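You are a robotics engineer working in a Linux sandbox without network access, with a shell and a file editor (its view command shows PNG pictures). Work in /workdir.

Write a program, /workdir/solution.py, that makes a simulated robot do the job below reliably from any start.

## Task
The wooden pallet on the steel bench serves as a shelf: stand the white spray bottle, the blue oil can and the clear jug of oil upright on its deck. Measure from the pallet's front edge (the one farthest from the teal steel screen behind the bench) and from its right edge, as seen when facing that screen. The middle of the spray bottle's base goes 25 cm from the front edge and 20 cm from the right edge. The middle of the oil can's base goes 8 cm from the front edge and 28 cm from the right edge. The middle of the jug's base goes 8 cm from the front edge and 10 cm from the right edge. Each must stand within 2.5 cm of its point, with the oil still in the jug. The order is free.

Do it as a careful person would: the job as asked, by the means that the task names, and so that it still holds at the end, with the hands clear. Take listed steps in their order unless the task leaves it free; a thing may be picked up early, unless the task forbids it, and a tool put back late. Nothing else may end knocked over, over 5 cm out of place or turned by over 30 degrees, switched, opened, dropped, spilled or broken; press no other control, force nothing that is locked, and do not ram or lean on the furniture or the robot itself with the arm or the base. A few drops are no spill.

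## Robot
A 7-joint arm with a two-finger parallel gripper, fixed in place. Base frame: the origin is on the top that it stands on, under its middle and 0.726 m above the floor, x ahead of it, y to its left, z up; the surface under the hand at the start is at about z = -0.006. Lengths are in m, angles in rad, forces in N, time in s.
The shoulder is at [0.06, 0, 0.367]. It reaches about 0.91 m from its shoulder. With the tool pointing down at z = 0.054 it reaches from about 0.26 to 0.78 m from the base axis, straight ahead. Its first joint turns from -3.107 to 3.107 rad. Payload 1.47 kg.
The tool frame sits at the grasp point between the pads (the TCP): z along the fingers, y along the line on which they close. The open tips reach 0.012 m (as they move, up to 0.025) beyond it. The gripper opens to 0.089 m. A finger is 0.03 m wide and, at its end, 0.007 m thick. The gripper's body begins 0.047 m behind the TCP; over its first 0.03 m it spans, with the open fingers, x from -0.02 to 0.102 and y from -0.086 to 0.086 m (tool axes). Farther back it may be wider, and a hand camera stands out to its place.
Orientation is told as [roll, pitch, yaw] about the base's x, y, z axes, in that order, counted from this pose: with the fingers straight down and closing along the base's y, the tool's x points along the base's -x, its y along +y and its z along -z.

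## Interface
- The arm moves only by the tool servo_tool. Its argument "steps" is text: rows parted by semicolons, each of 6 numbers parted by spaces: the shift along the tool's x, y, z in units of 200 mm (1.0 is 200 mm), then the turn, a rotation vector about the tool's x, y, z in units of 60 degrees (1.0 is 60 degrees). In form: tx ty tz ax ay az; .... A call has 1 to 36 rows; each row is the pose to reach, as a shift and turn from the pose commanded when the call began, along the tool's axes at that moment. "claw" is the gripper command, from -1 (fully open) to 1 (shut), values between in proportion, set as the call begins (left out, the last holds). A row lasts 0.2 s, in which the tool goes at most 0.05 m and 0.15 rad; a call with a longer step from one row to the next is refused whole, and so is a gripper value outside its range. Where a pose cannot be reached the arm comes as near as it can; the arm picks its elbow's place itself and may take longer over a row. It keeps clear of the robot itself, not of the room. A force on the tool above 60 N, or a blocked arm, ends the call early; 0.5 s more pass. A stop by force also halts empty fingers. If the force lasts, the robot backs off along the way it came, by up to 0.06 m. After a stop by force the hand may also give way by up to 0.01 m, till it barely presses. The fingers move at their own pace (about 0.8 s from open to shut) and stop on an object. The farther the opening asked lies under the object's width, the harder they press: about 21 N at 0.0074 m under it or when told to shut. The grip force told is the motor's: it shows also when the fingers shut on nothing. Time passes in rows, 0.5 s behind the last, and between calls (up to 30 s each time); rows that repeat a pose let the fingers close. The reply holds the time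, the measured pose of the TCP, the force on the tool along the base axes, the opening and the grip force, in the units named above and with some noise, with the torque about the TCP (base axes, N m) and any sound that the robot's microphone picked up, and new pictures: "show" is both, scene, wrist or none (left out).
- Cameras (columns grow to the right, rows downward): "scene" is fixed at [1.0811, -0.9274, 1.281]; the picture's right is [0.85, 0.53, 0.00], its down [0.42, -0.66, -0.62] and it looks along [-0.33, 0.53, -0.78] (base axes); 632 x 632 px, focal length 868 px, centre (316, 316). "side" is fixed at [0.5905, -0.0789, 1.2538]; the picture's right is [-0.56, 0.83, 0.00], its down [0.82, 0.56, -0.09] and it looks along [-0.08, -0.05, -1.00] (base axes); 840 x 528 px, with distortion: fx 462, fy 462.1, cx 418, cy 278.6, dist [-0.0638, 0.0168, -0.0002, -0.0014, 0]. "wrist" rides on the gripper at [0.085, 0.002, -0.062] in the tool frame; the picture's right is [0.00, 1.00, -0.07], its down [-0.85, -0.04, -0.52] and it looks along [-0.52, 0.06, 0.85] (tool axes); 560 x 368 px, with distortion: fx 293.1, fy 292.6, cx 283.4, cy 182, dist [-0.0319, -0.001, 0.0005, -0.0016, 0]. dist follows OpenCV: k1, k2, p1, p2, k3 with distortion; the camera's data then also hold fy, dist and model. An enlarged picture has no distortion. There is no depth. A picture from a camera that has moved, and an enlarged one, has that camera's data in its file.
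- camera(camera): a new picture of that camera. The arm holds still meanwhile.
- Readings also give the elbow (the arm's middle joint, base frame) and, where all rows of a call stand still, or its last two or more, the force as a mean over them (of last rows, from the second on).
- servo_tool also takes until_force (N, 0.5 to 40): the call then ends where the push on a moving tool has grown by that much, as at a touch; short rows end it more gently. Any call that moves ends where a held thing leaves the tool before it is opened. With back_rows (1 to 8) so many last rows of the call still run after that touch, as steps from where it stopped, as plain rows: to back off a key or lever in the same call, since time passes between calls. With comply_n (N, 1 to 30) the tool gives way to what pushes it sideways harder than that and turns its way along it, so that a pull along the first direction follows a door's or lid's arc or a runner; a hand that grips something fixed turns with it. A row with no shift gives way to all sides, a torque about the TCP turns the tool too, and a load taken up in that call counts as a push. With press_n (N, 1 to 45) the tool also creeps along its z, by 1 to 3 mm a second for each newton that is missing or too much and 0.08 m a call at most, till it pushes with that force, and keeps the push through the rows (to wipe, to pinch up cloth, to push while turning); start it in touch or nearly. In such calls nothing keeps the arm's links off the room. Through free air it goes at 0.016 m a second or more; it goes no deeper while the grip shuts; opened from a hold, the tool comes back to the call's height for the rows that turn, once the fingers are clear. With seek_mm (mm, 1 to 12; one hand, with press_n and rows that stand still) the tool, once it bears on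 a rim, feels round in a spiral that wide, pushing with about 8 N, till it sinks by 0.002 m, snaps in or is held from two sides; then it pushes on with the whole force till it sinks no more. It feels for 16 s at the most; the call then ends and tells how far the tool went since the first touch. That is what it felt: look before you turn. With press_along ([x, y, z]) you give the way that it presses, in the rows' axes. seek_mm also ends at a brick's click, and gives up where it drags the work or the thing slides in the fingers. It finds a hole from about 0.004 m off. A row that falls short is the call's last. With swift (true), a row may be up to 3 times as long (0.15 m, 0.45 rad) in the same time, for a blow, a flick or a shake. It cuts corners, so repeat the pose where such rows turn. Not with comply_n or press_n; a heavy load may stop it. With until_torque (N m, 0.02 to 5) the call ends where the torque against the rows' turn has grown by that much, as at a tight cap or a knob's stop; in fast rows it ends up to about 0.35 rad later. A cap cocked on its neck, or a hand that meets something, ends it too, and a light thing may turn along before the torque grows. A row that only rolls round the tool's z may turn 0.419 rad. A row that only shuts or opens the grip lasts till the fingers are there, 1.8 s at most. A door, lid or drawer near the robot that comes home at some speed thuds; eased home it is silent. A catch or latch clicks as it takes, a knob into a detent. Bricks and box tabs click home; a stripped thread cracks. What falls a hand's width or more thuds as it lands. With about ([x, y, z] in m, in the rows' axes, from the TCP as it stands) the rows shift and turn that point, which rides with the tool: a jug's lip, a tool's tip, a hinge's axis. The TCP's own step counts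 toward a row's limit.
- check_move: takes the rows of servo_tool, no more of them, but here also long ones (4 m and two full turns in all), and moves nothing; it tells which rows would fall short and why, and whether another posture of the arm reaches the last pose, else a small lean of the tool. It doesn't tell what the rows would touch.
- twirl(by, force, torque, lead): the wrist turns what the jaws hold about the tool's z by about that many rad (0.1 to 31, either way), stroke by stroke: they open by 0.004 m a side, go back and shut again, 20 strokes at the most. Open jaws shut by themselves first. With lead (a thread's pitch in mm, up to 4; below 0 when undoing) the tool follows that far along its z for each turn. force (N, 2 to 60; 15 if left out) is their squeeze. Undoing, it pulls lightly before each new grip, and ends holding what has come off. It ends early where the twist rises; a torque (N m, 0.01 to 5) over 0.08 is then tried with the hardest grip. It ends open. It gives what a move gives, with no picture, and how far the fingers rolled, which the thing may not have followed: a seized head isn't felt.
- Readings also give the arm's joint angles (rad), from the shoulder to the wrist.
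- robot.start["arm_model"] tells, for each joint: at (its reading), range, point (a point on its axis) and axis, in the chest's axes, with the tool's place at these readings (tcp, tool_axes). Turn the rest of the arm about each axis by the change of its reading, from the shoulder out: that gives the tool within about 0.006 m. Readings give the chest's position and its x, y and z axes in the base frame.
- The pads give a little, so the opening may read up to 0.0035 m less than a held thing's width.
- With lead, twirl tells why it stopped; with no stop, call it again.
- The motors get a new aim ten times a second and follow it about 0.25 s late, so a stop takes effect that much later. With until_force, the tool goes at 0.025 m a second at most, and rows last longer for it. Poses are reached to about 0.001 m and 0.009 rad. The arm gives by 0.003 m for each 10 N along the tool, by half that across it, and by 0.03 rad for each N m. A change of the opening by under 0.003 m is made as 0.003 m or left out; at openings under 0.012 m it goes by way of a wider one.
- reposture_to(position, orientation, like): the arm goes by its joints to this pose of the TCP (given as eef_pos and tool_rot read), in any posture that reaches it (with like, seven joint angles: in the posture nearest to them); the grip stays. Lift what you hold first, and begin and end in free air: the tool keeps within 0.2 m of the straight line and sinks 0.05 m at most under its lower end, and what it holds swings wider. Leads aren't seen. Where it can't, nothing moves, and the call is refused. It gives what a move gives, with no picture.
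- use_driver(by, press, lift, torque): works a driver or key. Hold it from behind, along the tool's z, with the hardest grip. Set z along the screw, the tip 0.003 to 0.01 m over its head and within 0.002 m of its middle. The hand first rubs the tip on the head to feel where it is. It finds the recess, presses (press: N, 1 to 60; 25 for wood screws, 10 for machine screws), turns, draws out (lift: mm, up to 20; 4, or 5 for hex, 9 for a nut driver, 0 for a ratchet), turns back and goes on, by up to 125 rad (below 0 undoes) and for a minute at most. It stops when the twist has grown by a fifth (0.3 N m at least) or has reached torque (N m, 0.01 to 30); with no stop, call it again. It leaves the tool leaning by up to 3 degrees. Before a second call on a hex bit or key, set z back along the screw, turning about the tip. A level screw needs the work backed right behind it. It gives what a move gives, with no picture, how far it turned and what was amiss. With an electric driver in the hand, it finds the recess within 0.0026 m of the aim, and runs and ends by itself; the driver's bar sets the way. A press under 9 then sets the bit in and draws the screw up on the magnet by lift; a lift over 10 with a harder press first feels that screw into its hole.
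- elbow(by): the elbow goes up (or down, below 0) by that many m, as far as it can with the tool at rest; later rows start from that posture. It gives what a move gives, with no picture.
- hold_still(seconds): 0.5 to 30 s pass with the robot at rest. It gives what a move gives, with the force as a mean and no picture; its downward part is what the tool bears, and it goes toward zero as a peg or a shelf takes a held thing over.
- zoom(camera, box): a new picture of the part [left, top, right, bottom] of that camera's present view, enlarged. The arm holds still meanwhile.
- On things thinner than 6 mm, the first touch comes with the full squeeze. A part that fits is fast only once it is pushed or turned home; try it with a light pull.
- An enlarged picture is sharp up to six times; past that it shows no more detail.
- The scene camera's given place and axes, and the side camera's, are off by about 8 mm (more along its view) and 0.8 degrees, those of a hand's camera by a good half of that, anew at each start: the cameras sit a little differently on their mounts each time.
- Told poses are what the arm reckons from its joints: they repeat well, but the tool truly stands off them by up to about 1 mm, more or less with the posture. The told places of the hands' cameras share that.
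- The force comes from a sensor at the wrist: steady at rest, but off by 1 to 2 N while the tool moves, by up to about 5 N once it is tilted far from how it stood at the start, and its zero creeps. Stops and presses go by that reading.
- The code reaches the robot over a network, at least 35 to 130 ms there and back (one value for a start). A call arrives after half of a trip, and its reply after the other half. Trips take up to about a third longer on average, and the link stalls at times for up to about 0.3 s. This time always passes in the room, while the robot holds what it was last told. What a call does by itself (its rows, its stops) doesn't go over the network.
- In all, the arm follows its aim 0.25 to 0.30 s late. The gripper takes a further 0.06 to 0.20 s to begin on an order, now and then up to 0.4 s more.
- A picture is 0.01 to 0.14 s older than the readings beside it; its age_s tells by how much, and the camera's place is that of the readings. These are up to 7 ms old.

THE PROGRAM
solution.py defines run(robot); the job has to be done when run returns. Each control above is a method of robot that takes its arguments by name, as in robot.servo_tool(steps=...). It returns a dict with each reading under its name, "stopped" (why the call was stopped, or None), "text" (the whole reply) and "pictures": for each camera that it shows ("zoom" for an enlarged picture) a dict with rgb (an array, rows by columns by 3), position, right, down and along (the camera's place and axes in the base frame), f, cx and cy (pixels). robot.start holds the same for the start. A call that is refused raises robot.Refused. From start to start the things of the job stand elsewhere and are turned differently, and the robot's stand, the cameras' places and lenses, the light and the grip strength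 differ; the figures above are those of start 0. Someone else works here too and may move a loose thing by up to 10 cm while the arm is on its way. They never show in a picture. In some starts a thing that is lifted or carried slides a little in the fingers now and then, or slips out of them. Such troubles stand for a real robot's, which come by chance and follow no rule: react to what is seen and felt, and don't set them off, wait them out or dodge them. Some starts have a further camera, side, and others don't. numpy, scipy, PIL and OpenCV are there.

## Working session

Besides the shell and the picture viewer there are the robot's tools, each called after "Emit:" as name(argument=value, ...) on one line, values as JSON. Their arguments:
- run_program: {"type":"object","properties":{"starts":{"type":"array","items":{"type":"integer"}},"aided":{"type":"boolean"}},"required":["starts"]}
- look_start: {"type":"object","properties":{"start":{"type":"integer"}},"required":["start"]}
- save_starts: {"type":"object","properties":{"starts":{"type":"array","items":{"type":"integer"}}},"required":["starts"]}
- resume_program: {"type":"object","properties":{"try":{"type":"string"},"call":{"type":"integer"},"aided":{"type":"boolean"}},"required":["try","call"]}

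Start 0 reads:
time: 0.0
eef_pos: [0.4706, -0.2192, 0.4306]
tool_rot: [0.0, 0.0, 0.0]
contact_force: [0.0, 0.0, 0.0]
moment: [0.0, 0.0, 0.0]
gripper_width: 0.0887
gripper_force: 0.1
joint angles: [-0.604, -0.047, 0.11, 1.798, 0.005, 1.391, 2.646]
elbow: [0.095, -0.0169, 0.662]
chest position: [-0.0, -0.0001, 0.3672]
chest axes: [[1.0, 0.0, 0.0], [0.0, 1.0, 0.0], [0.0, 0.0, 1.0]]
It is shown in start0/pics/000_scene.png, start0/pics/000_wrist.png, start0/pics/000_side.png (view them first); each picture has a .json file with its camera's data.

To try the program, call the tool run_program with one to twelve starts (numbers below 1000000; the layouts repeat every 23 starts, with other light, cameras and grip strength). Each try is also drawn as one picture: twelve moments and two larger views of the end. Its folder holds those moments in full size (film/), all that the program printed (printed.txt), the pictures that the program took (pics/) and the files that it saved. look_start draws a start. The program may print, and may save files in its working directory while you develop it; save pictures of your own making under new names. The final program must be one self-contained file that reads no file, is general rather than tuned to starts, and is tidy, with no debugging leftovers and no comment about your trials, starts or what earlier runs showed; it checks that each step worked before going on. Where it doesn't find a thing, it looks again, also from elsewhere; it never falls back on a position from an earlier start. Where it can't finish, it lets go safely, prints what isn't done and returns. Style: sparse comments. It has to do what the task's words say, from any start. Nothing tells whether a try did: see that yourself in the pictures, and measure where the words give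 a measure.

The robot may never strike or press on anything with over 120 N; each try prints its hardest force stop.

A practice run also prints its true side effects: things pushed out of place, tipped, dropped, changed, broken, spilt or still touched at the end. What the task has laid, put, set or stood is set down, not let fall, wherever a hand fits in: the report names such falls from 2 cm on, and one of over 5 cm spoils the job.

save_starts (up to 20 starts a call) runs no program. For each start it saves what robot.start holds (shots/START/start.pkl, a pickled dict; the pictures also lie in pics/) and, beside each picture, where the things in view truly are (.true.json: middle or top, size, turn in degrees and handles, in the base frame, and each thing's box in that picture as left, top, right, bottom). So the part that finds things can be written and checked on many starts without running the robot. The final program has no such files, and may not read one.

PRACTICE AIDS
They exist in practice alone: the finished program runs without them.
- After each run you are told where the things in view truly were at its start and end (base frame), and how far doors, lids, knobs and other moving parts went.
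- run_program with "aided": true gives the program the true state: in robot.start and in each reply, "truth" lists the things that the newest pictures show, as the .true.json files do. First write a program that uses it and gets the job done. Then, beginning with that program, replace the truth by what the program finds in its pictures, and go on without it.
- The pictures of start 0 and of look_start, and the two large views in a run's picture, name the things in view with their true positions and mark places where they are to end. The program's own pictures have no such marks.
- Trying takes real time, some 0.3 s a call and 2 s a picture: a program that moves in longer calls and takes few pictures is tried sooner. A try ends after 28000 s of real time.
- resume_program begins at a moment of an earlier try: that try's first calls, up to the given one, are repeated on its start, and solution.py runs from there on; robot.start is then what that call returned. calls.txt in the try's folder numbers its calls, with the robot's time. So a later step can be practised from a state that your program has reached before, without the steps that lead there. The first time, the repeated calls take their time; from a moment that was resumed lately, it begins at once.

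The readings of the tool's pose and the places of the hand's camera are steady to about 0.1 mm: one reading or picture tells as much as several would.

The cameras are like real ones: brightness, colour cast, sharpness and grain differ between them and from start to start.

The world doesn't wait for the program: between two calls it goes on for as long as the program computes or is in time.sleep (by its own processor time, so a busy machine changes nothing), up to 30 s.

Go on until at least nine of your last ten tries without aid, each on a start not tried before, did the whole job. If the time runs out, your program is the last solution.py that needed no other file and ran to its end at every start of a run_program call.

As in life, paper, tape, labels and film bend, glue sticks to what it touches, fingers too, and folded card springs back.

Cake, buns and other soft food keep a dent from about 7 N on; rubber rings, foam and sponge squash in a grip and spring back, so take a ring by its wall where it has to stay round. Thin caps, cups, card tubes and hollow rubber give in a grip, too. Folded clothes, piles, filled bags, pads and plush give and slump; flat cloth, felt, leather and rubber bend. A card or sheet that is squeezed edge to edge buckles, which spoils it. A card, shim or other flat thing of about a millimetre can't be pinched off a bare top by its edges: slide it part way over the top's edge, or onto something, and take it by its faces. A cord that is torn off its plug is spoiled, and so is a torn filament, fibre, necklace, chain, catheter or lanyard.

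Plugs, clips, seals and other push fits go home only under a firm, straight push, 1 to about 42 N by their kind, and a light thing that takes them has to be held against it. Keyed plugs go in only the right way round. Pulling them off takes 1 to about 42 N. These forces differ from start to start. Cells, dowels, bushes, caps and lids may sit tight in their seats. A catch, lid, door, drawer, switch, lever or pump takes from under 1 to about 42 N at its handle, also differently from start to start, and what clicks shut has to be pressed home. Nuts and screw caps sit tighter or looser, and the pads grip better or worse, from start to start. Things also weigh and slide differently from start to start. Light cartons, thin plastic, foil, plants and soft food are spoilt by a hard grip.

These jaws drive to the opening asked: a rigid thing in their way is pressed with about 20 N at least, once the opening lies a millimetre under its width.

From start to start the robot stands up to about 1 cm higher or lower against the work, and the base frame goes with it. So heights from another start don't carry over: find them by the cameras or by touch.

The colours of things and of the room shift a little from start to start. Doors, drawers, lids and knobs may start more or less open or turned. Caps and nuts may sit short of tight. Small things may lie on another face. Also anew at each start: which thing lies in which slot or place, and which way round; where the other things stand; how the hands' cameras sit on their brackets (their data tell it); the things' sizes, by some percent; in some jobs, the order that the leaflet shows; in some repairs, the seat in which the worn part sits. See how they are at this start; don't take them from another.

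```bash
cd /workdir; ls -laR . | head -50; cat start0/pics/*.json; nproc; free -g; python3 -c "import cv2, scipy, numpy; print(cv2.__version__, scipy.__version__, numpy.__version__)"; pip list 2>/dev/null
```

```text
.:
total 16
drwxr-xr-x  4 agent agent 4096 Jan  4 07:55 .
drwxr-xr-x 22 root  root  4096 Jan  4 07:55 ..
drwxr-xr-x  2 agent agent 4096 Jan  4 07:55 pics
drwxr-xr-x  3 agent agent 4096 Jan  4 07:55 start0

./pics:
total 8
drwxr-xr-x 2 agent agent 4096 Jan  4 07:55 .
drwxr-xr-x 4 agent agent 4096 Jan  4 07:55 ..

./start0:
total 12
drwxr-xr-x 3 agent agent 4096 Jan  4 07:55 .
drwxr-xr-x 4 agent agent 4096 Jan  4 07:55 ..
drwxr-xr-x 2 agent agent 4096 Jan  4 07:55 pics

./start0/pics:
total 1560
drwxr-xr-x 2 agent agent   4096 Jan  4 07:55 .
drwxr-xr-x 3 agent agent   4096 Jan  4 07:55 ..
-rw-r--r-- 1 agent agent    196 Jan  1  1970 000_scene.json
-rw-r--r-- 1 agent agent 588927 Jan  1  1970 000_scene.png
-rw-r--r-- 1 agent agent    278 Jan  1  1970 000_side.json
-rw-r--r-- 1 agent agent 689492 Jan  1  1970 000_side.png
-rw-r--r-- 1 agent agent    278 Jan  1  1970 000_wrist.json
-rw-r--r-- 1 agent agent 293667 Jan  1  1970 000_wrist.png
{"position": [1.0811, -0.9274, 1.281], "right": [0.8455, 0.534, 0.0], "down": [0.4172, -0.6606, -0.6241], "along": [-0.3333, 0.5277, -0.7814], "f": 868.2, "cx": 316.0, "cy": 316.0, "age_s": 0.078}{"position": [0.5905, -0.0789, 1.2538], "right": [-0.5605, 0.8282, 0.0], "down": [0.8246, 0.5581, -0.0922], "along": [-0.0763, -0.0517, -0.9957], "f": 462.0, "cx": 418.0, "cy": 278.6, "fy": 462.1, "dist": [-0.0638, 0.0168, -0.0002, -0.0014, 0], "model": "radial", "age_s": 0.07}{"position": [0.3855, -0.2166, 0.4929], "right": [0.0052, 0.9972, 0.0737], "down": [0.8527, -0.0429, 0.5205], "along": [0.5223, 0.0602, -0.8507], "f": 293.1, "cx":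 283.4, "cy": 182.0, "fy": 292.6, "dist": [-0.0319, -0.001, 0.0005, -0.0016, 0], "model": "radial", "age_s": 0.104}2
               total        used        free      shared  buff/cache   available
Mem:               3           0           3           0           0           3
Swap:              0           0           0
4.12.0 1.16.1 2.3.5
```

View /workdir/start0/pics/000_scene.png

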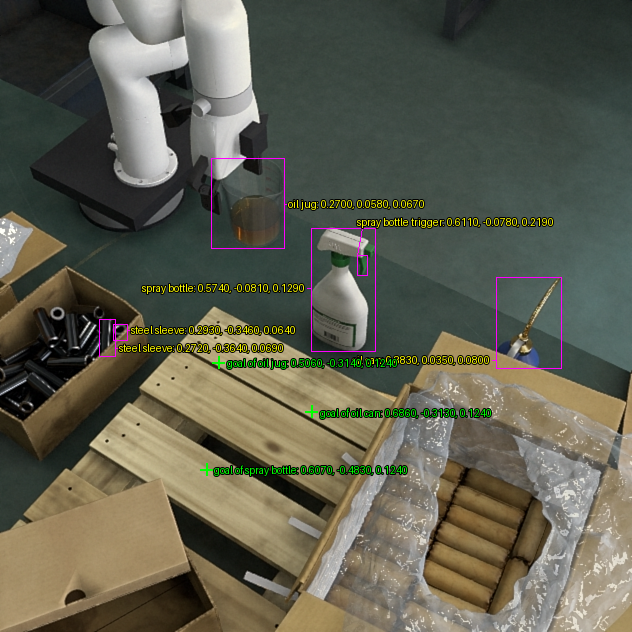

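View /workdir/start0/pics/000_wrist.png

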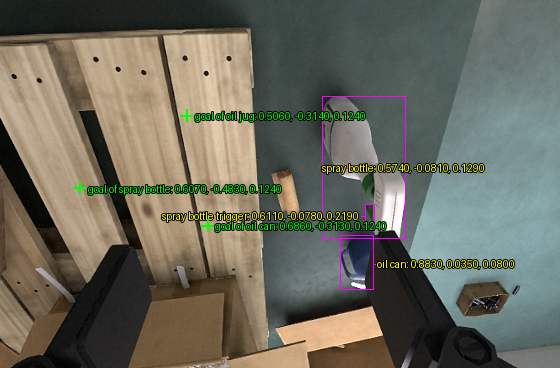

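View /workdir/start0/pics/000_side.png

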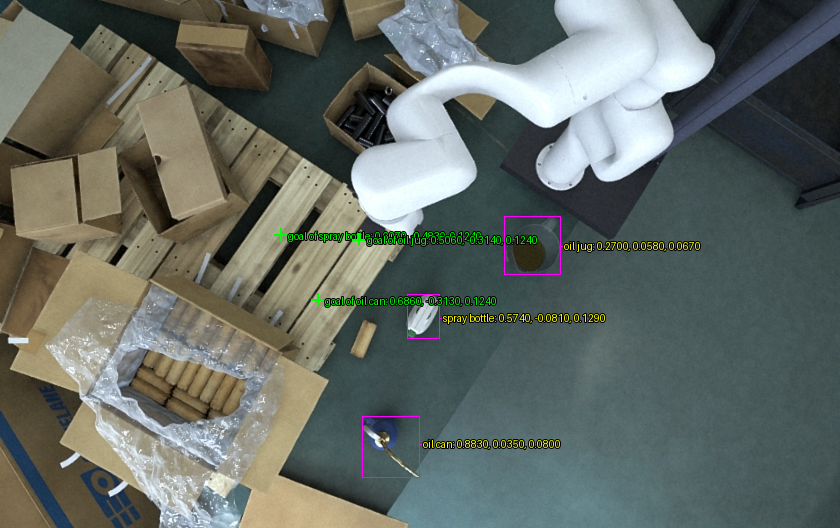

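Emit:
save_starts(starts=[0,1,2,3,4,5,6,7,8,9,10,11])

```text
shots/0: start.pkl, pics/000_scene.true.json, pics/000_wrist.true.json, pics/000_side.true.json
shots/1: start.pkl, pics/000_scene.true.json, pics/000_wrist.true.json, pics/000_side.true.json
shots/2: start.pkl, pics/000_scene.true.json, pics/000_wrist.true.json, pics/000_side.true.json
shots/3: start.pkl, pics/000_scene.true.json, pics/000_wrist.true.json, pics/000_side.true.json
shots/4: start.pkl, pics/000_scene.true.json, pics/000_wrist.true.json, pics/000_side.true.json
shots/5: start.pkl, pics/000_scene.true.json, pics/000_wrist.true.json, pics/000_side.true.json
shots/6: start.pkl, pics/000_scene.true.json, pics/000_wrist.true.json, pics/000_side.true.json
shots/7: start.pkl, pics/000_scene.true.json, pics/000_wrist.true.json, pics/000_side.true.json
shots/8: start.pkl, pics/000_scene.true.json, pics/000_wrist.true.json, pics/000_side.true.json
shots/9: start.pkl, pics/000_scene.true.json, pics/000_wrist.true.json, pics/000_side.true.json
shots/10: start.pkl, pics/000_scene.true.json, pics/000_wrist.true.json, pics/000_side.true.json
shots/11: start.pkl, pics/000_scene.true.json, pics/000_wrist.true.json, pics/000_side.true.json
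```

```bash
cd /workdir; ls -R shots/0 shots/1; cat shots/0/pics/*.true.json; python3 -c "
import pickle
s=pickle.load(open('shots/0/start.pkl','rb'))
for k,v in s.items():
    if k=='pictures':
        for c,p in v.items(): print(c,{a:(b.shape if a=='rgb' else b) for a,b in p.items()})
    else: print(k,repr(v))
"
```

```text
shots/0:
pics
start.pkl

shots/0/pics:
000_scene.json
000_scene.png
000_scene.true.json
000_side.json
000_side.png
000_side.true.json
000_wrist.json
000_wrist.png
000_wrist.true.json

shots/1:
pics
start.pkl

shots/1/pics:
000_scene.json
000_scene.png
000_scene.true.json
000_side.json
000_side.png
000_side.true.json
000_wrist.json
000_wrist.png
000_wrist.true.json
{"time_s": 0.0, "things": [{"name": "spray bottle", "centre": [0.574, -0.081, 0.129], "size": [0.111, 0.058, 0.27], "yaw": -176.0, "tilt": 0, "foot_top_z": [-0.006, 0.264], "box": [311, 228, 375, 351]}, {"name": "front of the pallet", "top": [0.626, -0.413, 0.124], "size": [0.26, 0.32], "yaw": -180.0}, {"name": "oil can", "centre": [0.883, 0.035, 0.08], "size": [0.172, 0.074, 0.172], "yaw": -93.0, "tilt": 0, "foot_top_z": [-0.006, 0.167], "handles": [[0.879, -0.049, 0.049]], "box": [496, 277, 561, 368]}, {"name": "oil jug", "centre": [0.27, 0.058, 0.067], "size": [0.173, 0.12, 0.145], "yaw": 178.0, "tilt": 0, "foot_top_z": [-0.006, 0.139], "handles": [[0.19, 0.06, 0.074]], "box": [211, 158, 284, 248]}, {"name": "spray bottle trigger", "centre": [0.611, -0.078, 0.219], "handles": [[0.618, -0.078, 0.214]], "moves": "turns", "axis": [-0.07, 1.0, 0.0], "pivot": [0.607, -0.078, 0.242], "now": -0.0, "shut_open": [0.0, 20.0], "box": [357, 255, 367, 275]}, {"name": "steel sleeve", "centre": [0.293, -0.346, 0.064], "size": [0.08, 0.024, 0.024], "yaw": -3.0, "tilt": 91, "foot_top_z": [0.023, 0.104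], "box": [113, 324, 127, 340]}, {"name": "steel sleeve", "centre": [0.272, -0.364, 0.069], "size": [0.08, 0.024, 0.024], "yaw": -56.0, "tilt": 21, "foot_top_z": [0.044, 0.095], "box": [99, 319, 115, 356]}]}{"time_s": 0.0, "things": [{"name": "spray bottle", "centre": [0.574, -0.081, 0.129], "size": [0.111, 0.058, 0.27], "yaw": -176.0, "tilt": 0, "foot_top_z": [-0.006, 0.264], "box": [407, 294, 439, 338]}, {"name": "front of the pallet", "top": [0.626, -0.413, 0.124], "size": [0.26, 0.32], "yaw": -180.0}, {"name": "oil can", "centre": [0.883, 0.035, 0.08], "size": [0.172, 0.074, 0.172], "yaw": -93.0, "tilt": 0, "foot_top_z": [-0.006, 0.167], "handles": [[0.879, -0.049, 0.049]], "box": [362, 416, 419, 477]}, {"name": "oil jug", "centre": [0.27, 0.058, 0.067], "size": [0.173, 0.12, 0.145], "yaw": 178.0, "tilt": 0, "foot_top_z": [-0.006, 0.139], "handles": [[0.19, 0.06, 0.074]], "box": [504, 216, 560, 274]}, {"name": "spray bottle trigger", "centre": [0.611, -0.078, 0.219], "handles": [[0.618, -0.078, 0.214]], "moves": "turns", "axis": [-0.07, 1.0, 0.0], "pivot": [0.607, -0.078, 0.242], "now": -0.0, "shut_open": [0.0, 20.0]}, {"name": "steel sleeve", "centre": [0.293, -0.346, 0.064], "size": [0.08, 0.024, 0.024], "yaw": -3.0, "tilt": 91, "foot_top_z": [0.023, 0.104]}, {"name": "steel sleeve", "centre": [0.272, -0.364, 0.069], "size": [0.08, 0.024, 0.024], "yaw": -56.0, "tilt": 21, "foot_top_z": [0.044, 0.095]}]}{"time_s": 0.0, "things": [{"name": "spray bottle", "centre": [0.574, -0.081, 0.129], "size": [0.111, 0.058, 0.27], "yaw": -176.0, "tilt": 0, "foot_top_z": [-0.006, 0.264], "box": [322, 96, 405, 238]}, {"name": "front of the pallet", "top": [0.626, -0.413, 0.124], "size": [0.26, 0.32], "yaw": -180.0}, {"name": "oil can", "centre": [0.883, 0.035, 0.08], "size": [0.172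, 0.074, 0.172], "yaw": -93.0, "tilt": 0, "foot_top_z": [-0.006, 0.167], "handles": [[0.879, -0.049, 0.049]], "box": [340, 235, 373, 289]}, {"name": "oil jug", "centre": [0.27, 0.058, 0.067], "size": [0.173, 0.12, 0.145], "yaw": 178.0, "tilt": 0, "foot_top_z": [-0.006, 0.139], "handles": [[0.19, 0.06, 0.074]]}, {"name": "spray bottle trigger", "centre": [0.611, -0.078, 0.219], "handles": [[0.618, -0.078, 0.214]], "moves": "turns", "axis": [-0.07, 1.0, 0.0], "pivot": [0.607, -0.078, 0.242], "now": -0.0, "shut_open": [0.0, 20.0], "box": [365, 204, 374, 223]}, {"name": "steel sleeve", "centre": [0.293, -0.346, 0.064], "size": [0.08, 0.024, 0.024], "yaw": -3.0, "tilt": 91, "foot_top_z": [0.023, 0.104]}, {"name": "steel sleeve", "centre": [0.272, -0.364, 0.069], "size": [0.08, 0.024, 0.024], "yaw": -56.0, "tilt": 21, "foot_top_z": [0.044, 0.095]}]}stopped None
text 'time: 0.0\neef_pos: [0.4706, -0.2192, 0.4306]\ntool_rot: [0.0, 0.0, 0.0]\ncontact_force: [0.0, 0.0, 0.0]\nmoment: [0.0, 0.0, 0.0]\ngripper_width: 0.0887\ngripper_force: 0.1\njoint angles: [-0.604, -0.047, 0.11, 1.798, 0.005, 1.391, 2.646]\nelbow: [0.095, -0.0169, 0.662]\nchest position: [-0.0, -0.0001, 0.3672]\nchest axes: [[1.0, 0.0, 0.0], [0.0, 1.0, 0.0], [0.0, 0.0, 1.0]]'
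time 0.0
eef_pos [0.4706, -0.2192, 0.4306]
tool_rot [0.0, 0.0, 0.0]
contact_force [0.0, 0.0, 0.0]
moment [0.0, 0.0, 0.0]
gripper_width 0.0887
gripper_force 0.1
joint angles [-0.604, -0.047, 0.11, 1.798, 0.005, 1.391, 2.646]
elbow [0.095, -0.0169, 0.662]
chest position [-0.0, -0.0001, 0.3672]
chest axes [[1.0, 0.0, 0.0], [0.0, 1.0, 0.0], [0.0, 0.0, 1.0]]
scene {'position': array([ 1.0811, -0.9274,  1.281 ]), 'right': array([0.8455, 0.534 , 0.    ]), 'down': array([ 0.4172, -0.6606, -0.6241]), 'along': array([-0.3333,  0.5277, -0.7814]), 'f': 868.2, 'cx': 316.0, 'cy': 316.0, 'age_s': 0.078, 'rgb': (632, 632, 3)}
wrist {'position': array([ 0.3855, -0.2166,  0.4929]), 'right': array([0.0052, 0.9972, 0.0737]), 'down': array([ 0.8527, -0.0429,  0.5205]), 'along': array([ 0.5223,  0.0602, -0.8507]), 'f': 293.1, 'cx': 283.4, 'cy': 182.0, 'fy': 292.6, 'dist': array([-0.0319, -0.001 ,  0.0005, -0.0016,  0.    ]), 'model': 'radial', 'age_s': 0.104, 'rgb': (368, 560, 3)}
side {'position': array([ 0.5905, -0.0789,  1.2538]), 'right': array([-0.5605,  0.8282,  0.    ]), 'down': array([ 0.8246,  0.5581, -0.0922]), 'along': array([-0.0763, -0.0517, -0.9957]), 'f': 462.0, 'cx': 418.0, 'cy': 278.6, 'fy': 462.1, 'dist': array([-0.0638,  0.0168, -0.0002, -0.0014,  0.    ]), 'model': 'radial', 'age_s': 0.07, 'rgb': (528, 840, 3)}
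arm_model {'at': [-0.60301, -0.04695, 0.10926, 1.79699, 0.00489, 1.39138, 2.64679], 'range': [[-3.05433, 3.05433], [-2.02458, 2.05949], [-3.05433, 3.05433], [-0.05236, 3.15905], [-3.05433, 3.05433], [-1.65806, 3.10669], [-3.05433, 3.05433]], 'point': [[0.06, 0.0, 0.0], [0.06, 0.0, 0.0], [0.0487, 0.0078, 0.2927], [0.0949, -0.0171, 0.2952], [0.4038, -0.1833, 0.3102], [0.4038, -0.1833, 0.3102], [0.4707, -0.2194, 0.2132]], 'axis': [[0.0, 0.0, 1.0], [0.5672, 0.8236, 0.0], [-0.0386, 0.0266, 0.9989], [0.4741, 0.8805, -0.0051], [0.8659, -0.4673, -0.1786], [0.4749, 0.8801, -0.0003], [-0.0003, -0.0003, -1.0]], 'slides': [False, False, False, False, False, False, False], 'tcp': [0.4706, -0.2195, 0.0634], 'tool_axes': [[-1.0, 0.0, 0.0003], [0.0, 1.0, -0.0003], [-0.0003, -0.0003, -1.0]]}
```

Emit:
save_starts(starts=[12,13,14,15,16,17,18,19,20,21,22,23,24,25,26,27,28,29,30,31])

```text
shots/12: start.pkl, pics/000_scene.true.json, pics/000_wrist.true.json, pics/000_side.true.json
shots/13: start.pkl, pics/000_scene.true.json, pics/000_wrist.true.json, pics/000_side.true.json
shots/14: start.pkl, pics/000_scene.true.json, pics/000_wrist.true.json, pics/000_side.true.json
shots/15: start.pkl, pics/000_scene.true.json, pics/000_wrist.true.json, pics/000_side.true.json
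shots/16: start.pkl, pics/000_scene.true.json, pics/000_wrist.true.json, pics/000_side.true.json
shots/17: start.pkl, pics/000_scene.true.json, pics/000_wrist.true.json, pics/000_side.true.json
shots/18: start.pkl, pics/000_scene.true.json, pics/000_wrist.true.json, pics/000_side.true.json
shots/19: start.pkl, pics/000_scene.true.json, pics/000_wrist.true.json, pics/000_side.true.json
shots/20: start.pkl, pics/000_scene.true.json, pics/000_wrist.true.json, pics/000_side.true.json
shots/21: start.pkl, pics/000_scene.true.json, pics/000_wrist.true.json, pics/000_side.true.json
shots/22: start.pkl, pics/000_scene.true.json, pics/000_wrist.true.json, pics/000_side.true.json
shots/23: start.pkl, pics/000_scene.true.json, pics/000_wrist.true.json, pics/000_side.true.json
shots/24: start.pkl, pics/000_scene.true.json, pics/000_wrist.true.json, pics/000_side.true.json
shots/25: start.pkl, pics/000_scene.true.json, pics/000_wrist.true.json, pics/000_side.true.json
shots/26: start.pkl, pics/000_scene.true.json, pics/000_wrist.true.json, pics/000_side.true.json
shots/27: start.pkl, pics/000_scene.true.json, pics/000_wrist.true.json, pics/000_side.true.json
shots/28: start.pkl, pics/000_scene.true.json, pics/000_wrist.true.json, pics/000_side.true.json
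shots/29: start.pkl, pics/000_scene.true.json, pics/000_wrist.true.json, pics/000_side.true.json
shots/30: start.pkl, pics/000_scene.true.json, pics/000_wrist.true.json, pics/000_side.true.json
shots/31: start.pkl, pics/000_scene.true.json, pics/000_wrist.true.json, pics/000_side.true.json
```

```bash
cd /workdir; cat > lst.py <<'E'
import pickle,json,glob,sys
for i in range(32):
    try: s=pickle.load(open(f'shots/{i}/start.pkl','rb'))
    except: continue
    t=json.load(open(f'shots/{i}/pics/000_scene.true.json'))['things']
    print(i,list(s['pictures']),s['eef_pos'],s['tool_rot'],s['pictures']['scene']['position'],s['pictures']['scene']['rgb'].shape, s['pictures']['wrist']['rgb'].shape,s['pictures'].get('side',{}).get('position'))
    for x in t:
        if x['name'] in('steel sleeve','spray bottle trigger'):continue
        print('    ',x['name'],x.get('centre',x.get('top')),x.get('size'),x.get('yaw'),x.get('foot_top_z',''),x.get('handles',''))
E
python3 lst.py
```

```text
0 ['scene', 'wrist', 'side'] [0.4706, -0.2192, 0.4306] [0.0, 0.0, 0.0] [ 1.0811 -0.9274  1.281 ] (632, 632, 3) (368, 560, 3) [ 0.5905 -0.0789  1.2538]
     spray bottle [0.574, -0.081, 0.129] [0.111, 0.058, 0.27] -176.0 [-0.006, 0.264] 
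     front of the pallet [0.626, -0.413, 0.124] [0.26, 0.32] -180.0  
     oil can [0.883, 0.035, 0.08] [0.172, 0.074, 0.172] -93.0 [-0.006, 0.167] [[0.879, -0.049, 0.049]]
     oil jug [0.27, 0.058, 0.067] [0.173, 0.12, 0.145] 178.0 [-0.006, 0.139] [[0.19, 0.06, 0.074]]
1 ['scene', 'wrist', 'side'] [0.3045, 0.0993, 0.4662] [0.0, 0.0, -0.002] [ 0.746  -0.5976  1.2429] (632, 632, 3) (368, 560, 3) [0.3562 0.5597 1.2087]
     spray bottle [0.257, 0.443, 0.13] [0.111, 0.058, 0.27] -132.0 [-0.005, 0.265] 
     front of the pallet [0.743, 0.215, 0.125] [0.26, 0.32] -134.0  
     oil can [0.637, 0.734, 0.092] [0.194, 0.081, 0.194] -47.0 [-0.005, 0.189] [[0.701, 0.663, 0.057]]
     oil jug [0.331, 0.13, 0.067] [0.173, 0.12, 0.145] -138.0 [-0.005, 0.14] [[0.271, 0.076, 0.075]]
     rusty steel sleeve [0.453, -0.075, 0.088] [0.08, 0.024, 0.024] -152.0 [0.073, 0.102] 
2 ['scene', 'wrist', 'side'] [0.3929, 0.2729, 0.4263] [0.0, 0.0, 0.0] [0.9087 0.7917 0.704 ] (632, 632, 3) (368, 560, 3) [ 0.6915 -0.0486  1.1285]
     spray bottle [0.341, 0.104, 0.126] [0.111, 0.058, 0.27] -141.0 [-0.009, 0.261] 
     front of the pallet [0.85, 0.146, 0.121] [0.26, 0.32] -142.0  
     oil can [0.618, 0.358, 0.084] [0.185, 0.072, 0.186] -49.0 [-0.009, 0.177] [[0.678, 0.29, 0.051]]
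     oil jug [0.327, 0.324, 0.064] [0.173, 0.12, 0.145] -140.0 [-0.009, 0.136] [[0.266, 0.272, 0.071]]
3 ['scene', 'wrist', 'side'] [0.3865, -0.0587, 0.393] [-0.002, 0.0, 0.0] [-0.0228  0.8304  0.7507] (632, 632, 3) (368, 560, 3) [0.5776 0.4145 1.1825]
     spray bottle [0.394, 0.345, 0.126] [0.111, 0.058, 0.27] -131.0 [-0.009, 0.261] 
     front of the pallet [0.763, 0.256, 0.121] [0.26, 0.32] -131.0  
     oil can [0.517, 0.53, 0.08] [0.178, 0.082, 0.178] -46.0 [-0.009, 0.17] [[0.578, 0.468, 0.049]]
     oil jug [0.173, 0.292, 0.064] [0.173, 0.12, 0.145] -133.0 [-0.009, 0.136] [[0.118, 0.233, 0.071]]
     flapped carton left flap [0.434, -0.194, 0.12] None None  [[0.442, -0.186, 0.134]]
     rusty steel sleeve [0.491, -0.073, 0.084] [0.08, 0.024, 0.024] -128.0 [0.07, 0.098] 
     flapped carton near flap [0.257, -0.16, 0.085] None None  [[0.216, -0.119, 0.079]]
     crumpled plastic bag [0.358, -0.278, 0.114] None None  
4 ['scene', 'wrist', 'side'] [0.3191, -0.0297, 0.4676] [0.0, -0.002, 0.0] [ 0.4807 -0.4946  0.9819] (632, 632, 3) (368, 560, 3) [0.7947 0.2023 1.1837]
     spray bottle [0.608, 0.256, 0.127] [0.111, 0.058, 0.27] -138.0 [-0.008, 0.262] 
     front of the pallet [0.866, 0.166, 0.122] [0.26, 0.32] -141.0  
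     oil can [0.533, 0.384, 0.09] [0.195, 0.081, 0.195] -49.0 [-0.008, 0.187] [[0.595, 0.311, 0.055]]
     oil jug [0.239, 0.054, 0.065] [0.173, 0.12, 0.145] -136.0 [-0.008, 0.137] [[0.181, -0.003, 0.072]]
     flapped carton near flap [0.293, -0.151, 0.086] None None  [[0.26, -0.104, 0.08]]
     flapped carton left flap [0.461, -0.217, 0.121] None None  [[0.471, -0.21, 0.134]]
     crumpled plastic bag [0.372, -0.286, 0.114] None None  
5 ['scene', 'wrist', 'side'] [0.3865, 0.0629, 0.4831] [0.0, 0.0, 0.0] [1.015  0.3173 0.8775] (632, 632, 3) (368, 560, 3) [ 0.3624 -0.3553  1.2106]
     spray bottle [0.358, 0.137, 0.126] [0.111, 0.058, 0.27] 179.0 [-0.009, 0.26] 
     front of the pallet [0.689, -0.38, 0.121] [0.26, 0.32] 180.0  
     oil can [0.717, 0.028, 0.085] [0.188, 0.077, 0.188] -88.0 [-0.009, 0.179] [[0.721, -0.065, 0.051]]
     oil jug [0.242, 0.008, 0.063] [0.173, 0.12, 0.145] -178.0 [-0.009, 0.136] [[0.162, 0.005, 0.07]]
6 ['scene', 'wrist', 'side'] [0.3387, -0.342, 0.4596] [0.0, 0.0, 0.0] [0.1795 0.447  0.7526] (632, 632, 3) (368, 560, 3) [ 0.5634 -0.0091  1.1602]
     spray bottle [0.531, 0.063, 0.13] [0.111, 0.058, 0.27] 179.0 [-0.005, 0.265] 
     front of the pallet [0.854, -0.343, 0.125] [0.26, 0.32] -179.0  
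     oil can [0.674, 0.073, 0.085] [0.179, 0.073, 0.18] -93.0 [-0.005, 0.175] [[0.669, -0.016, 0.053]]
     oil jug [0.343, -0.072, 0.068] [0.173, 0.12, 0.145] 180.0 [-0.005, 0.14] [[0.263, -0.071, 0.075]]
     flapped carton left flap [0.3, -0.395, 0.124] None None  [[0.311, -0.396, 0.138]]
     crumpled plastic bag [0.187, -0.395, 0.118] None None  
     rusty steel sleeve [0.476, -0.301, 0.088] [0.08, 0.024, 0.024] 157.0 [0.074, 0.102] 
     flapped carton near flap [0.208, -0.241, 0.089] None None  [[0.211, -0.183, 0.083]]
     flapped carton right flap [0.085, -0.385, 0.102] None None  [[0.062, -0.384, 0.103]]
7 ['scene', 'wrist', 'side'] [0.3882, 0.1488, 0.4474] [0.0, -0.002, 0.001] [ 0.6087 -0.5034  0.7994] (632, 632, 3) (368, 560, 3) [0.3485 0.4284 1.1787]
     spray bottle [0.378, 0.214, 0.133] [0.111, 0.058, 0.27] -129.0 [-0.002, 0.268] 
     front of the pallet [0.855, 0.294, 0.128] [0.26, 0.32] -134.0  
     oil can [0.415, 0.55, 0.084] [0.172, 0.077, 0.172] -47.0 [-0.002, 0.17] [[0.473, 0.488, 0.053]]
     oil jug [0.228, 0.227, 0.07] [0.173, 0.12, 0.145] -95.0 [-0.002, 0.143] [[0.22, 0.147, 0.078]]
     flapped carton near flap [0.325, -0.089, 0.092] None None  [[0.286, -0.046, 0.086]]
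     rusty steel sleeve [0.589, -0.007, 0.091] [0.08, 0.024, 0.024] -170.0 [0.076, 0.105] 
     flapped carton left flap [0.499, -0.134, 0.127] None None  [[0.508, -0.126, 0.14]]
8 ['scene', 'wrist', 'side'] [0.386, 0.317, 0.4044] [0.002, 0.0, 0.0] [ 0.5739 -0.4056  0.9177] (632, 632, 3) (368, 560, 3) [ 0.5035 -0.0578  1.4684]
     spray bottle [0.395, 0.209, 0.131] [0.111, 0.058, 0.27] -139.0 [-0.004, 0.265] 
     front of the pallet [0.766, 0.168, 0.126] [0.26, 0.32] -135.0  
     oil can [0.52, 0.341, 0.094] [0.196, 0.081, 0.196] -50.0 [-0.004, 0.192] [[0.582, 0.267, 0.059]]
     oil jug [0.297, 0.3, 0.068] [0.173, 0.12, 0.145] -136.0 [-0.004, 0.141] [[0.239, 0.245, 0.075]]
9 ['scene', 'wrist', 'side'] [0.3885, 0.3666, 0.3988] [0.0, -0.002, 0.002] [ 1.0885 -0.6863  0.9923] (632, 632, 3) (368, 560, 3) [ 0.5654 -0.1027  1.1149]
     spray bottle [0.423, 0.349, 0.131] [0.111, 0.058, 0.27] -138.0 [-0.004, 0.266] 
     front of the pallet [0.852, 0.205, 0.126] [0.26, 0.32] -137.0  
     oil can [0.576, 0.483, 0.082] [0.173, 0.077, 0.173] -42.0 [-0.004, 0.169] [[0.639, 0.426, 0.051]]
     oil jug [0.342, 0.09, 0.068] [0.173, 0.12, 0.145] -133.0 [-0.004, 0.141] [[0.287, 0.031, 0.076]]
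10 ['scene', 'wrist', 'side'] [0.1945, 0.3265, 0.4054] [0.0, 0.0, 0.0] [ 0.9196 -0.2869  0.8355] (632, 632, 3) (368, 560, 3) [0.3273 0.4335 1.1078]
     spray bottle [0.354, 0.476, 0.128] [0.111, 0.058, 0.27] -135.0 [-0.007, 0.263] 
     front of the pallet [0.816, 0.283, 0.123] [0.26, 0.32] -134.0  
     oil can [0.588, 0.476, 0.09] [0.195, 0.082, 0.195] -47.0 [-0.007, 0.188] [[0.653, 0.406, 0.055]]
     oil jug [0.296, 0.22, 0.065] [0.173, 0.12, 0.145] -138.0 [-0.007, 0.138] [[0.236, 0.166, 0.073]]
11 ['scene', 'wrist', 'side'] [0.4032, -0.3071, 0.4647] [0.0, 0.001, 0.002] [ 1.0755 -0.065   1.0132] (632, 632, 3) (368, 560, 3) [ 0.5119 -0.151   1.238 ]
     spray bottle [0.365, -0.245, 0.132] [0.111, 0.058, 0.27] 180.0 [-0.003, 0.266] 
     front of the pallet [0.7, -0.438, 0.127] [0.26, 0.32] 180.0  
     oil can [0.519, -0.018, 0.088] [0.182, 0.084, 0.182] -94.0 [-0.003, 0.179] [[0.513, -0.107, 0.055]]
     oil jug [0.265, 0.044, 0.069] [0.173, 0.12, 0.145] 174.0 [-0.003, 0.142] [[0.185, 0.052, 0.076]]
     rusty steel sleeve [0.254, -0.436, 0.089] [0.08, 0.024, 0.024] 172.0 [0.075, 0.104] 
12 ['scene', 'wrist', 'side'] [0.4084, -0.0312, 0.434] [0.0, -0.002, 0.0] [-0.2203  0.8718  0.9968] (632, 632, 3) (368, 560, 3) [0.5016 0.1486 1.171 ]
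     spray bottle [0.527, 0.389, 0.134] [0.111, 0.058, 0.27] -138.0 [-0.001, 0.269] 
     front of the pallet [0.813, 0.173, 0.129] [0.26, 0.32] -138.0  
     oil can [0.513, 0.549, 0.095] [0.192, 0.076, 0.192] -45.0 [-0.001, 0.191] [[0.579, 0.481, 0.061]]
     oil jug [0.409, 0.232, 0.072] [0.173, 0.12, 0.145] -132.0 [-0.001, 0.144] [[0.355, 0.173, 0.079]]
     rusty steel sleeve [0.482, -0.083, 0.092] [0.08, 0.024, 0.024] 180.0 [0.078, 0.106] 
     flapped carton left flap [0.428, -0.23, 0.128] None None  [[0.437, -0.223, 0.142]]
     flapped carton near flap [0.257, -0.173, 0.093] None None  [[0.221, -0.127, 0.087]]
13 ['scene', 'wrist', 'side'] [0.2447, -0.3143, 0.3908] [0.0, 0.0, 0.0] [ 0.9982 -0.3573  0.7315] (632, 632, 3) (368, 560, 3) [ 0.309  -0.7725  1.1824]
     spray bottle [0.406, -0.47, 0.125] [0.111, 0.058, 0.27] 135.0 [-0.01, 0.26] 
     front of the pallet [0.066, -0.647, 0.12] [0.26, 0.32] 134.0  
     oil can [0.573, -0.579, 0.081] [0.181, 0.082, 0.181] -142.0 [-0.01, 0.172] [[0.503, -0.634, 0.049]]
     oil jug [0.266, -0.333, 0.063] [0.173, 0.12, 0.145] 138.0 [-0.01, 0.135] [[0.206, -0.279, 0.07]]
14 ['scene', 'wrist', 'side'] [0.3918, 0.0058, 0.4626] [0.0, 0.0, 0.0] [0.3923 0.8923 0.8821] (632, 632, 3) (368, 560, 3) [0.6491 0.0194 1.1598]
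     spray bottle [0.496, 0.336, 0.126] [0.111, 0.058, 0.27] -140.0 [-0.009, 0.26] 
     front of the pallet [0.789, 0.178, 0.121] [0.26, 0.32] -135.0  
     oil can [0.536, 0.583, 0.087] [0.192, 0.075, 0.192] -49.0 [-0.009, 0.183] [[0.599, 0.512, 0.053]]
     oil jug [0.301, 0.392, 0.063] [0.173, 0.12, 0.145] -137.0 [-0.009, 0.136] [[0.243, 0.336, 0.07]]
     rusty steel sleeve [0.483, -0.125, 0.083] [0.08, 0.024, 0.024] -155.0 [0.069, 0.098] 
     flapped carton left flap [0.422, -0.242, 0.119] None None  [[0.431, -0.234, 0.133]]
15 ['scene', 'wrist', 'side'] [0.3704, 0.3848, 0.3945] [-0.001, 0.0, 0.002] [ 0.8667 -0.6793  1.1595] (632, 632, 3) (368, 560, 3) [0.6821 0.1041 1.2033]
     spray bottle [0.437, 0.369, 0.131] [0.111, 0.058, 0.27] -126.0 [-0.003, 0.266] 
     front of the pallet [0.801, 0.238, 0.127] [0.26, 0.32] -131.0  
     oil can [0.599, 0.58, 0.09] [0.187, 0.078, 0.188] -46.0 [-0.003, 0.184] [[0.663, 0.513, 0.057]]
     oil jug [0.341, 0.071, 0.069] [0.173, 0.12, 0.145] -137.0 [-0.003, 0.142] [[0.282, 0.016, 0.076]]
16 ['scene', 'wrist', 'side'] [0.3499, 0.3667, 0.4384] [0.0, 0.0, 0.0] [ 0.2508 -0.5569  0.8048] (632, 632, 3) (368, 560, 3) [0.868  0.0802 1.1724]
     spray bottle [0.427, 0.145, 0.134] [0.111, 0.058, 0.27] -138.0 [-0.001, 0.269] 
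     front of the pallet [0.79, 0.166, 0.129] [0.26, 0.32] -135.0  
     oil can [0.553, 0.591, 0.092] [0.186, 0.081, 0.186] -46.0 [-0.001, 0.186] [[0.617, 0.525, 0.059]]
     oil jug [0.299, 0.193, 0.072] [0.173, 0.12, 0.145] -136.0 [-0.001, 0.144] [[0.241, 0.137, 0.079]]
17 ['scene', 'wrist', 'side'] [0.3695, 0.1377, 0.4112] [0.002, 0.002, -0.002] [-0.3448 -1.134   0.9634] (632, 632, 3) (368, 560, 3) [ 0.3649 -0.268   1.2813]
     spray bottle [0.181, -0.162, 0.131] [0.111, 0.058, 0.27] -97.0 [-0.004, 0.266] 
     front of the pallet [0.408, -0.063, 0.126] [0.26, 0.32] -97.0  
     oil can [0.075, 0.356, 0.083] [0.173, 0.082, 0.173] -2.0 [-0.004, 0.169] [[0.159, 0.353, 0.052]]
     oil jug [0.04, -0.405, 0.069] [0.173, 0.12, 0.145] -97.0 [-0.004, 0.141] [[0.029, -0.485, 0.076]]
     lined carton right flap [0.464, 0.119, 0.233] None None  [[0.464, 0.11, 0.196]]
     lined carton near flap [0.243, 0.277, 0.271] None None  [[0.198, 0.277, 0.266]]
     plastic liner bag [0.45, 0.302, 0.28] None None  
     paper wrapper [0.37, 0.194, 0.162] None None  
     paper wrapper [0.34, 0.194, 0.162] None None  
     paper wrapper [0.432, 0.193, 0.162] None None  
     paper wrapper [0.462, 0.193, 0.162] None None  
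     paper wrapper [0.358, 0.194, 0.141] None None  
     paper wrapper [0.386, 0.194, 0.141] None None  
     paper wrapper [0.324, 0.194, 0.141] None None  
     paper wrapper [0.419, 0.193, 0.142] None None  
     paper wrapper [0.446, 0.193, 0.141] None None  
18 ['scene', 'wrist', 'side'] [0.4376, -0.2031, 0.4232] [-0.002, 0.0, 0.002] [ 0.8572 -0.5081  0.7787] (632, 632, 3) (368, 560, 3) [ 0.4553 -0.1358  1.1018]
     spray bottle [0.379, 0.235, 0.131] [0.111, 0.058, 0.27] -145.0 [-0.004, 0.266] 
     front of the pallet [0.833, 0.126, 0.126] [0.26, 0.32] -141.0  
     oil can [0.514, 0.421, 0.09] [0.187, 0.072, 0.188] -52.0 [-0.004, 0.184] [[0.571, 0.348, 0.056]]
     oil jug [0.356, 0.063, 0.069] [0.173, 0.12, 0.145] -147.0 [-0.004, 0.141] [[0.288, 0.019, 0.076]]
     flapped carton left flap [0.426, -0.254, 0.125] None None  [[0.435, -0.247, 0.139]]
     crumpled plastic bag [0.336, -0.323, 0.118] None None  
     rusty steel sleeve [0.513, -0.188, 0.089] [0.08, 0.024, 0.024] -139.0 [0.074, 0.103] 
     flapped carton near flap [0.258, -0.187, 0.09] None None  [[0.226, -0.14, 0.084]]
19 ['scene', 'wrist', 'side'] [0.3684, -0.2803, 0.3917] [0.0, 0.0, 0.002] [-0.5883 -0.3024  1.2013] (632, 632, 3) (368, 560, 3) [ 0.0304 -0.4682  1.1664]
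     spray bottle [0.483, -0.434, 0.126] [0.111, 0.058, 0.27] 138.0 [-0.008, 0.261] 
     front of the pallet [0.131, -0.704, 0.122] [0.26, 0.32] 135.0  
     oil can [0.598, -0.614, 0.08] [0.177, 0.077, 0.177] -138.0 [-0.008, 0.169] [[0.533, -0.673, 0.048]]
     oil jug [0.209, -0.395, 0.064] [0.173, 0.12, 0.145] 134.0 [-0.008, 0.137] [[0.153, -0.337, 0.071]]
20 ['scene', 'wrist', 'side'] [0.3247, 0.2051, 0.4507] [-0.002, 0.0, 0.002] [0.1319 0.7553 0.8752] (632, 632, 3) (368, 560, 3) [0.5463 0.0912 1.21  ]
     spray bottle [0.652, 0.285, 0.129] [0.111, 0.058, 0.27] -138.0 [-0.006, 0.263] 
     front of the pallet [0.867, 0.179, 0.124] [0.26, 0.32] -139.0  
     oil can [0.598, 0.567, 0.082] [0.177, 0.078, 0.177] -47.0 [-0.006, 0.171] [[0.658, 0.504, 0.051]]
     oil jug [0.337, 0.094, 0.066] [0.173, 0.12, 0.145] -142.0 [-0.006, 0.139] [[0.274, 0.044, 0.073]]
21 ['scene', 'wrist', 'side'] [0.3169, -0.0474, 0.4695] [0.002, 0.0, 0.0] [1.0904 0.3239 0.8066] (632, 632, 3) (368, 560, 3) [ 0.3928 -0.4899  1.2217]
     spray bottle [0.677, -0.216, 0.127] [0.111, 0.058, 0.27] 176.0 [-0.008, 0.262] 
     front of the pallet [0.689, -0.453, 0.122] [0.26, 0.32] 176.0  
     oil can [0.87, -0.028, 0.086] [0.186, 0.074, 0.187] -90.0 [-0.008, 0.179] [[0.87, -0.12, 0.052]]
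     oil jug [0.238, 0.015, 0.065] [0.173, 0.12, 0.145] 174.0 [-0.008, 0.137] [[0.159, 0.023, 0.072]]
22 ['scene', 'wrist', 'side'] [0.3834, -0.0781, 0.4145] [0.0, 0.002, -0.001] [0.2047 1.0036 0.7393] (632, 632, 3) (368, 560, 3) [0.7517 0.4377 1.1589]
     spray bottle [0.2, 0.364, 0.129] [0.111, 0.058, 0.27] -137.0 [-0.006, 0.264] 
     front of the pallet [0.769, 0.252, 0.124] [0.26, 0.32] -133.0  
     oil can [0.495, 0.559, 0.086] [0.184, 0.075, 0.184] -37.0 [-0.006, 0.179] [[0.568, 0.504, 0.054]]
     oil jug [0.349, 0.171, 0.067] [0.173, 0.12, 0.145] -139.0 [-0.006, 0.139] [[0.289, 0.118, 0.074]]
     flapped carton left flap [0.421, -0.183, 0.123] None None  [[0.429, -0.175, 0.137]]
     rusty steel sleeve [0.493, -0.074, 0.087] [0.08, 0.024, 0.024] -128.0 [0.073, 0.101] 
     crumpled plastic bag [0.342, -0.264, 0.117] None None  
     flapped carton near flap [0.246, -0.141, 0.088] None None  [[0.206, -0.099, 0.082]]
23 ['scene', 'wrist', 'side'] [0.2676, -0.3685, 0.4397] [0.002, 0.0, -0.002] [0.585  0.5156 0.9249] (632, 632, 3) (368, 560, 3) [ 0.2539 -0.0706  1.2077]
     spray bottle [0.574, -0.081, 0.129] [0.111, 0.058, 0.27] -176.0 [-0.006, 0.264] 
     front of the pallet [0.626, -0.413, 0.124] [0.26, 0.32] -180.0  
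     oil can [0.883, 0.036, 0.08] [0.172, 0.074, 0.172] -93.0 [-0.006, 0.167] [[0.879, -0.049, 0.049]]
     oil jug [0.27, 0.058, 0.067] [0.173, 0.12, 0.145] 178.0 [-0.006, 0.139] [[0.19, 0.06, 0.074]]
     rusty steel sleeve [0.173, -0.404, 0.087] [0.08, 0.024, 0.024] 152.0 [0.072, 0.101] 
     flapped carton left flap [0.071, -0.457, 0.123] None None  [[0.083, -0.458, 0.136]]
24 ['scene', 'wrist', 'side'] [0.3896, 0.0412, 0.4973] [0.002, 0.0, -0.002] [ 0.872  -0.4688  0.7989] (632, 632, 3) (368, 560, 3) [0.8872 0.0701 1.1818]
     spray bottle [0.257, 0.443, 0.13] [0.111, 0.058, 0.27] -132.0 [-0.005, 0.265] 
     front of the pallet [0.743, 0.215, 0.125] [0.26, 0.32] -134.0  
     oil can [0.637, 0.734, 0.092] [0.194, 0.081, 0.194] -47.0 [-0.005, 0.189] [[0.701, 0.664, 0.057]]
     oil jug [0.331, 0.13, 0.067] [0.173, 0.12, 0.145] -138.0 [-0.005, 0.14] [[0.271, 0.076, 0.075]]
     rusty steel sleeve [0.454, -0.075, 0.088] [0.08, 0.024, 0.024] -152.0 [0.073, 0.102] 
25 ['scene', 'wrist', 'side'] [0.4132, -0.1583, 0.4666] [0.0, 0.0, 0.0] [0.023  0.5504 0.8623] (632, 632, 3) (368, 560, 3) [0.4126 0.0374 1.15  ]
     spray bottle [0.341, 0.104, 0.126] [0.111, 0.058, 0.27] -141.0 [-0.009, 0.261] 
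     front of the pallet [0.85, 0.146, 0.121] [0.26, 0.32] -142.0  
     oil can [0.618, 0.358, 0.084] [0.185, 0.072, 0.186] -49.0 [-0.009, 0.177] [[0.678, 0.29, 0.051]]
     oil jug [0.327, 0.324, 0.064] [0.173, 0.12, 0.145] -140.0 [-0.009, 0.136] [[0.266, 0.272, 0.071]]
     flapped carton left flap [0.441, -0.232, 0.12] None None  [[0.45, -0.226, 0.134]]
     crumpled plastic bag [0.351, -0.301, 0.113] None None  
     rusty steel sleeve [0.532, -0.112, 0.084] [0.08, 0.024, 0.024] -143.0 [0.069, 0.098] 
     flapped carton near flap [0.274, -0.165, 0.085] None None  [[0.241, -0.117, 0.079]]
     flapped carton right flap [0.263, -0.354, 0.098] None None  [[0.244, -0.367, 0.099]]
26 ['scene', 'wrist', 'side'] [0.4148, -0.0321, 0.4349] [0.0, 0.0, -0.002] [-0.1     0.5636  0.9021] (632, 632, 3) (368, 560, 3) [0.7288 0.2509 1.1831]
     spray bottle [0.394, 0.345, 0.126] [0.111, 0.058, 0.27] -131.0 [-0.009, 0.261] 
     front of the pallet [0.763, 0.256, 0.121] [0.26, 0.32] -131.0  
     oil can [0.517, 0.53, 0.08] [0.178, 0.082, 0.178] -46.0 [-0.009, 0.17] [[0.578, 0.468, 0.049]]
     oil jug [0.173, 0.292, 0.064] [0.173, 0.12, 0.145] -133.0 [-0.009, 0.136] [[0.118, 0.233, 0.071]]
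     flapped carton left flap [0.434, -0.194, 0.12] None None  [[0.442, -0.186, 0.134]]
     rusty steel sleeve [0.491, -0.073, 0.084] [0.08, 0.024, 0.024] -128.0 [0.07, 0.098] 
27 ['scene', 'wrist', 'side'] [0.3045, 0.1002, 0.4709] [0.002, 0.0, -0.004] [0.6342 1.218  0.9443] (632, 632, 3) (368, 560, 3) [0.7004 0.3167 1.1859]
     spray bottle [0.608, 0.256, 0.127] [0.111, 0.058, 0.27] -138.0 [-0.008, 0.262] 
     front of the pallet [0.866, 0.166, 0.122] [0.26, 0.32] -141.0  
     oil can [0.533, 0.384, 0.09] [0.195, 0.081, 0.195] -49.0 [-0.008, 0.187] [[0.595, 0.311, 0.055]]
     oil jug [0.239, 0.054, 0.065] [0.173, 0.12, 0.145] -136.0 [-0.008, 0.137] [[0.181, -0.003, 0.072]]
28 ['scene', 'wrist', 'side'] [0.3968, 0.2385, 0.4108] [-0.002, -0.002, 0.005] [ 1.1253 -0.2799  0.9256] (632, 632, 3) (368, 560, 3) [ 0.5069 -0.2222  1.2105]
     spray bottle [0.358, 0.137, 0.126] [0.111, 0.058, 0.27] 179.0 [-0.009, 0.26] 
     front of the pallet [0.689, -0.381, 0.121] [0.26, 0.32] 180.0  
     oil can [0.717, 0.028, 0.085] [0.188, 0.077, 0.188] -88.0 [-0.009, 0.179] [[0.721, -0.065, 0.051]]
     oil jug [0.242, 0.008, 0.063] [0.173, 0.12, 0.145] -178.0 [-0.009, 0.136] [[0.162, 0.005, 0.07]]
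29 ['scene', 'wrist', 'side'] [0.3426, -0.2348, 0.4502] [0.0, 0.0, 0.002] [0.3292 0.5123 0.7784] (632, 632, 3) (368, 560, 3) [0.8133 0.04   1.1272]
     spray bottle [0.531, 0.063, 0.13] [0.111, 0.058, 0.27] 179.0 [-0.005, 0.265] 
     front of the pallet [0.854, -0.343, 0.125] [0.26, 0.32] -179.0  
     oil can [0.674, 0.073, 0.085] [0.179, 0.073, 0.18] -93.0 [-0.005, 0.175] [[0.669, -0.016, 0.053]]
     oil jug [0.343, -0.072, 0.068] [0.173, 0.12, 0.145] 180.0 [-0.005, 0.14] [[0.263, -0.071, 0.075]]
     flapped carton left flap [0.3, -0.395, 0.124] None None  [[0.311, -0.396, 0.138]]
     flapped carton near flap [0.208, -0.241, 0.089] None None  [[0.211, -0.183, 0.083]]
     rusty steel sleeve [0.476, -0.301, 0.088] [0.08, 0.024, 0.024] 157.0 [0.074, 0.102] 
     crumpled plastic bag [0.187, -0.395, 0.118] None None  
30 ['scene', 'wrist', 'side'] [0.3973, 0.3535, 0.4013] [0.0, 0.002, 0.0] [0.8954 0.7996 0.9642] (632, 632, 3) (368, 560, 3) [0.5756 0.0284 1.1987]
     spray bottle [0.378, 0.214, 0.133] [0.111, 0.058, 0.27] -129.0 [-0.002, 0.268] 
     front of the pallet [0.855, 0.294, 0.128] [0.26, 0.32] -134.0  
     oil can [0.415, 0.55, 0.084] [0.172, 0.077, 0.172] -47.0 [-0.002, 0.17] [[0.473, 0.488, 0.053]]
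     oil jug [0.21, 0.212, 0.07] [0.173, 0.12, 0.145] -105.0 [-0.002, 0.143] [[0.189, 0.134, 0.078]]
31 ['scene', 'wrist', 'side'] [0.3174, 0.3985, 0.4028] [0.0, 0.0, 0.0] [1.2051 0.0664 0.7971] (632, 632, 3) (368, 560, 3) [0.8159 0.06   1.4502]
     spray bottle [0.395, 0.209, 0.131] [0.111, 0.058, 0.27] -139.0 [-0.004, 0.265] 
     front of the pallet [0.766, 0.168, 0.126] [0.26, 0.32] -135.0  
     oil can [0.52, 0.341, 0.094] [0.196, 0.081, 0.196] -50.0 [-0.004, 0.192] [[0.582, 0.267, 0.059]]
     oil jug [0.297, 0.3, 0.068] [0.173, 0.12, 0.145] -136.0 [-0.004, 0.141] [[0.239, 0.245, 0.075]]
```

```bash
cd /workdir; mkdir -p v; cat > mont.py <<'E'
import pickle,sys,numpy as np,cv2
cam=sys.argv[1]; ids=[int(a) for a in sys.argv[4:]]; nc=int(sys.argv[3])
ims=[]
for i in ids:
    s=pickle.load(open(f'shots/{i}/start.pkl','rb'))
    im=s['pictures'][cam]['rgb'][:,:,::-1].copy()
    cv2.putText(im,str(i),(5,25),0,0.9,(0,255,255),2)
    ims.append(im)
while len(ims)%nc: ims.append(ims[0]*0)
cv2.imwrite(sys.argv[2],np.vstack([np.hstack(ims[k:k+nc]) for k in range(0,len(ims),nc)]))
E
python3 mont.py scene v/a.jpg 3 1 2 3 4 5 6; python3 mont.py scene v/b.jpg 3 7 11 13 17 19 21
```

```text
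(no output)
```

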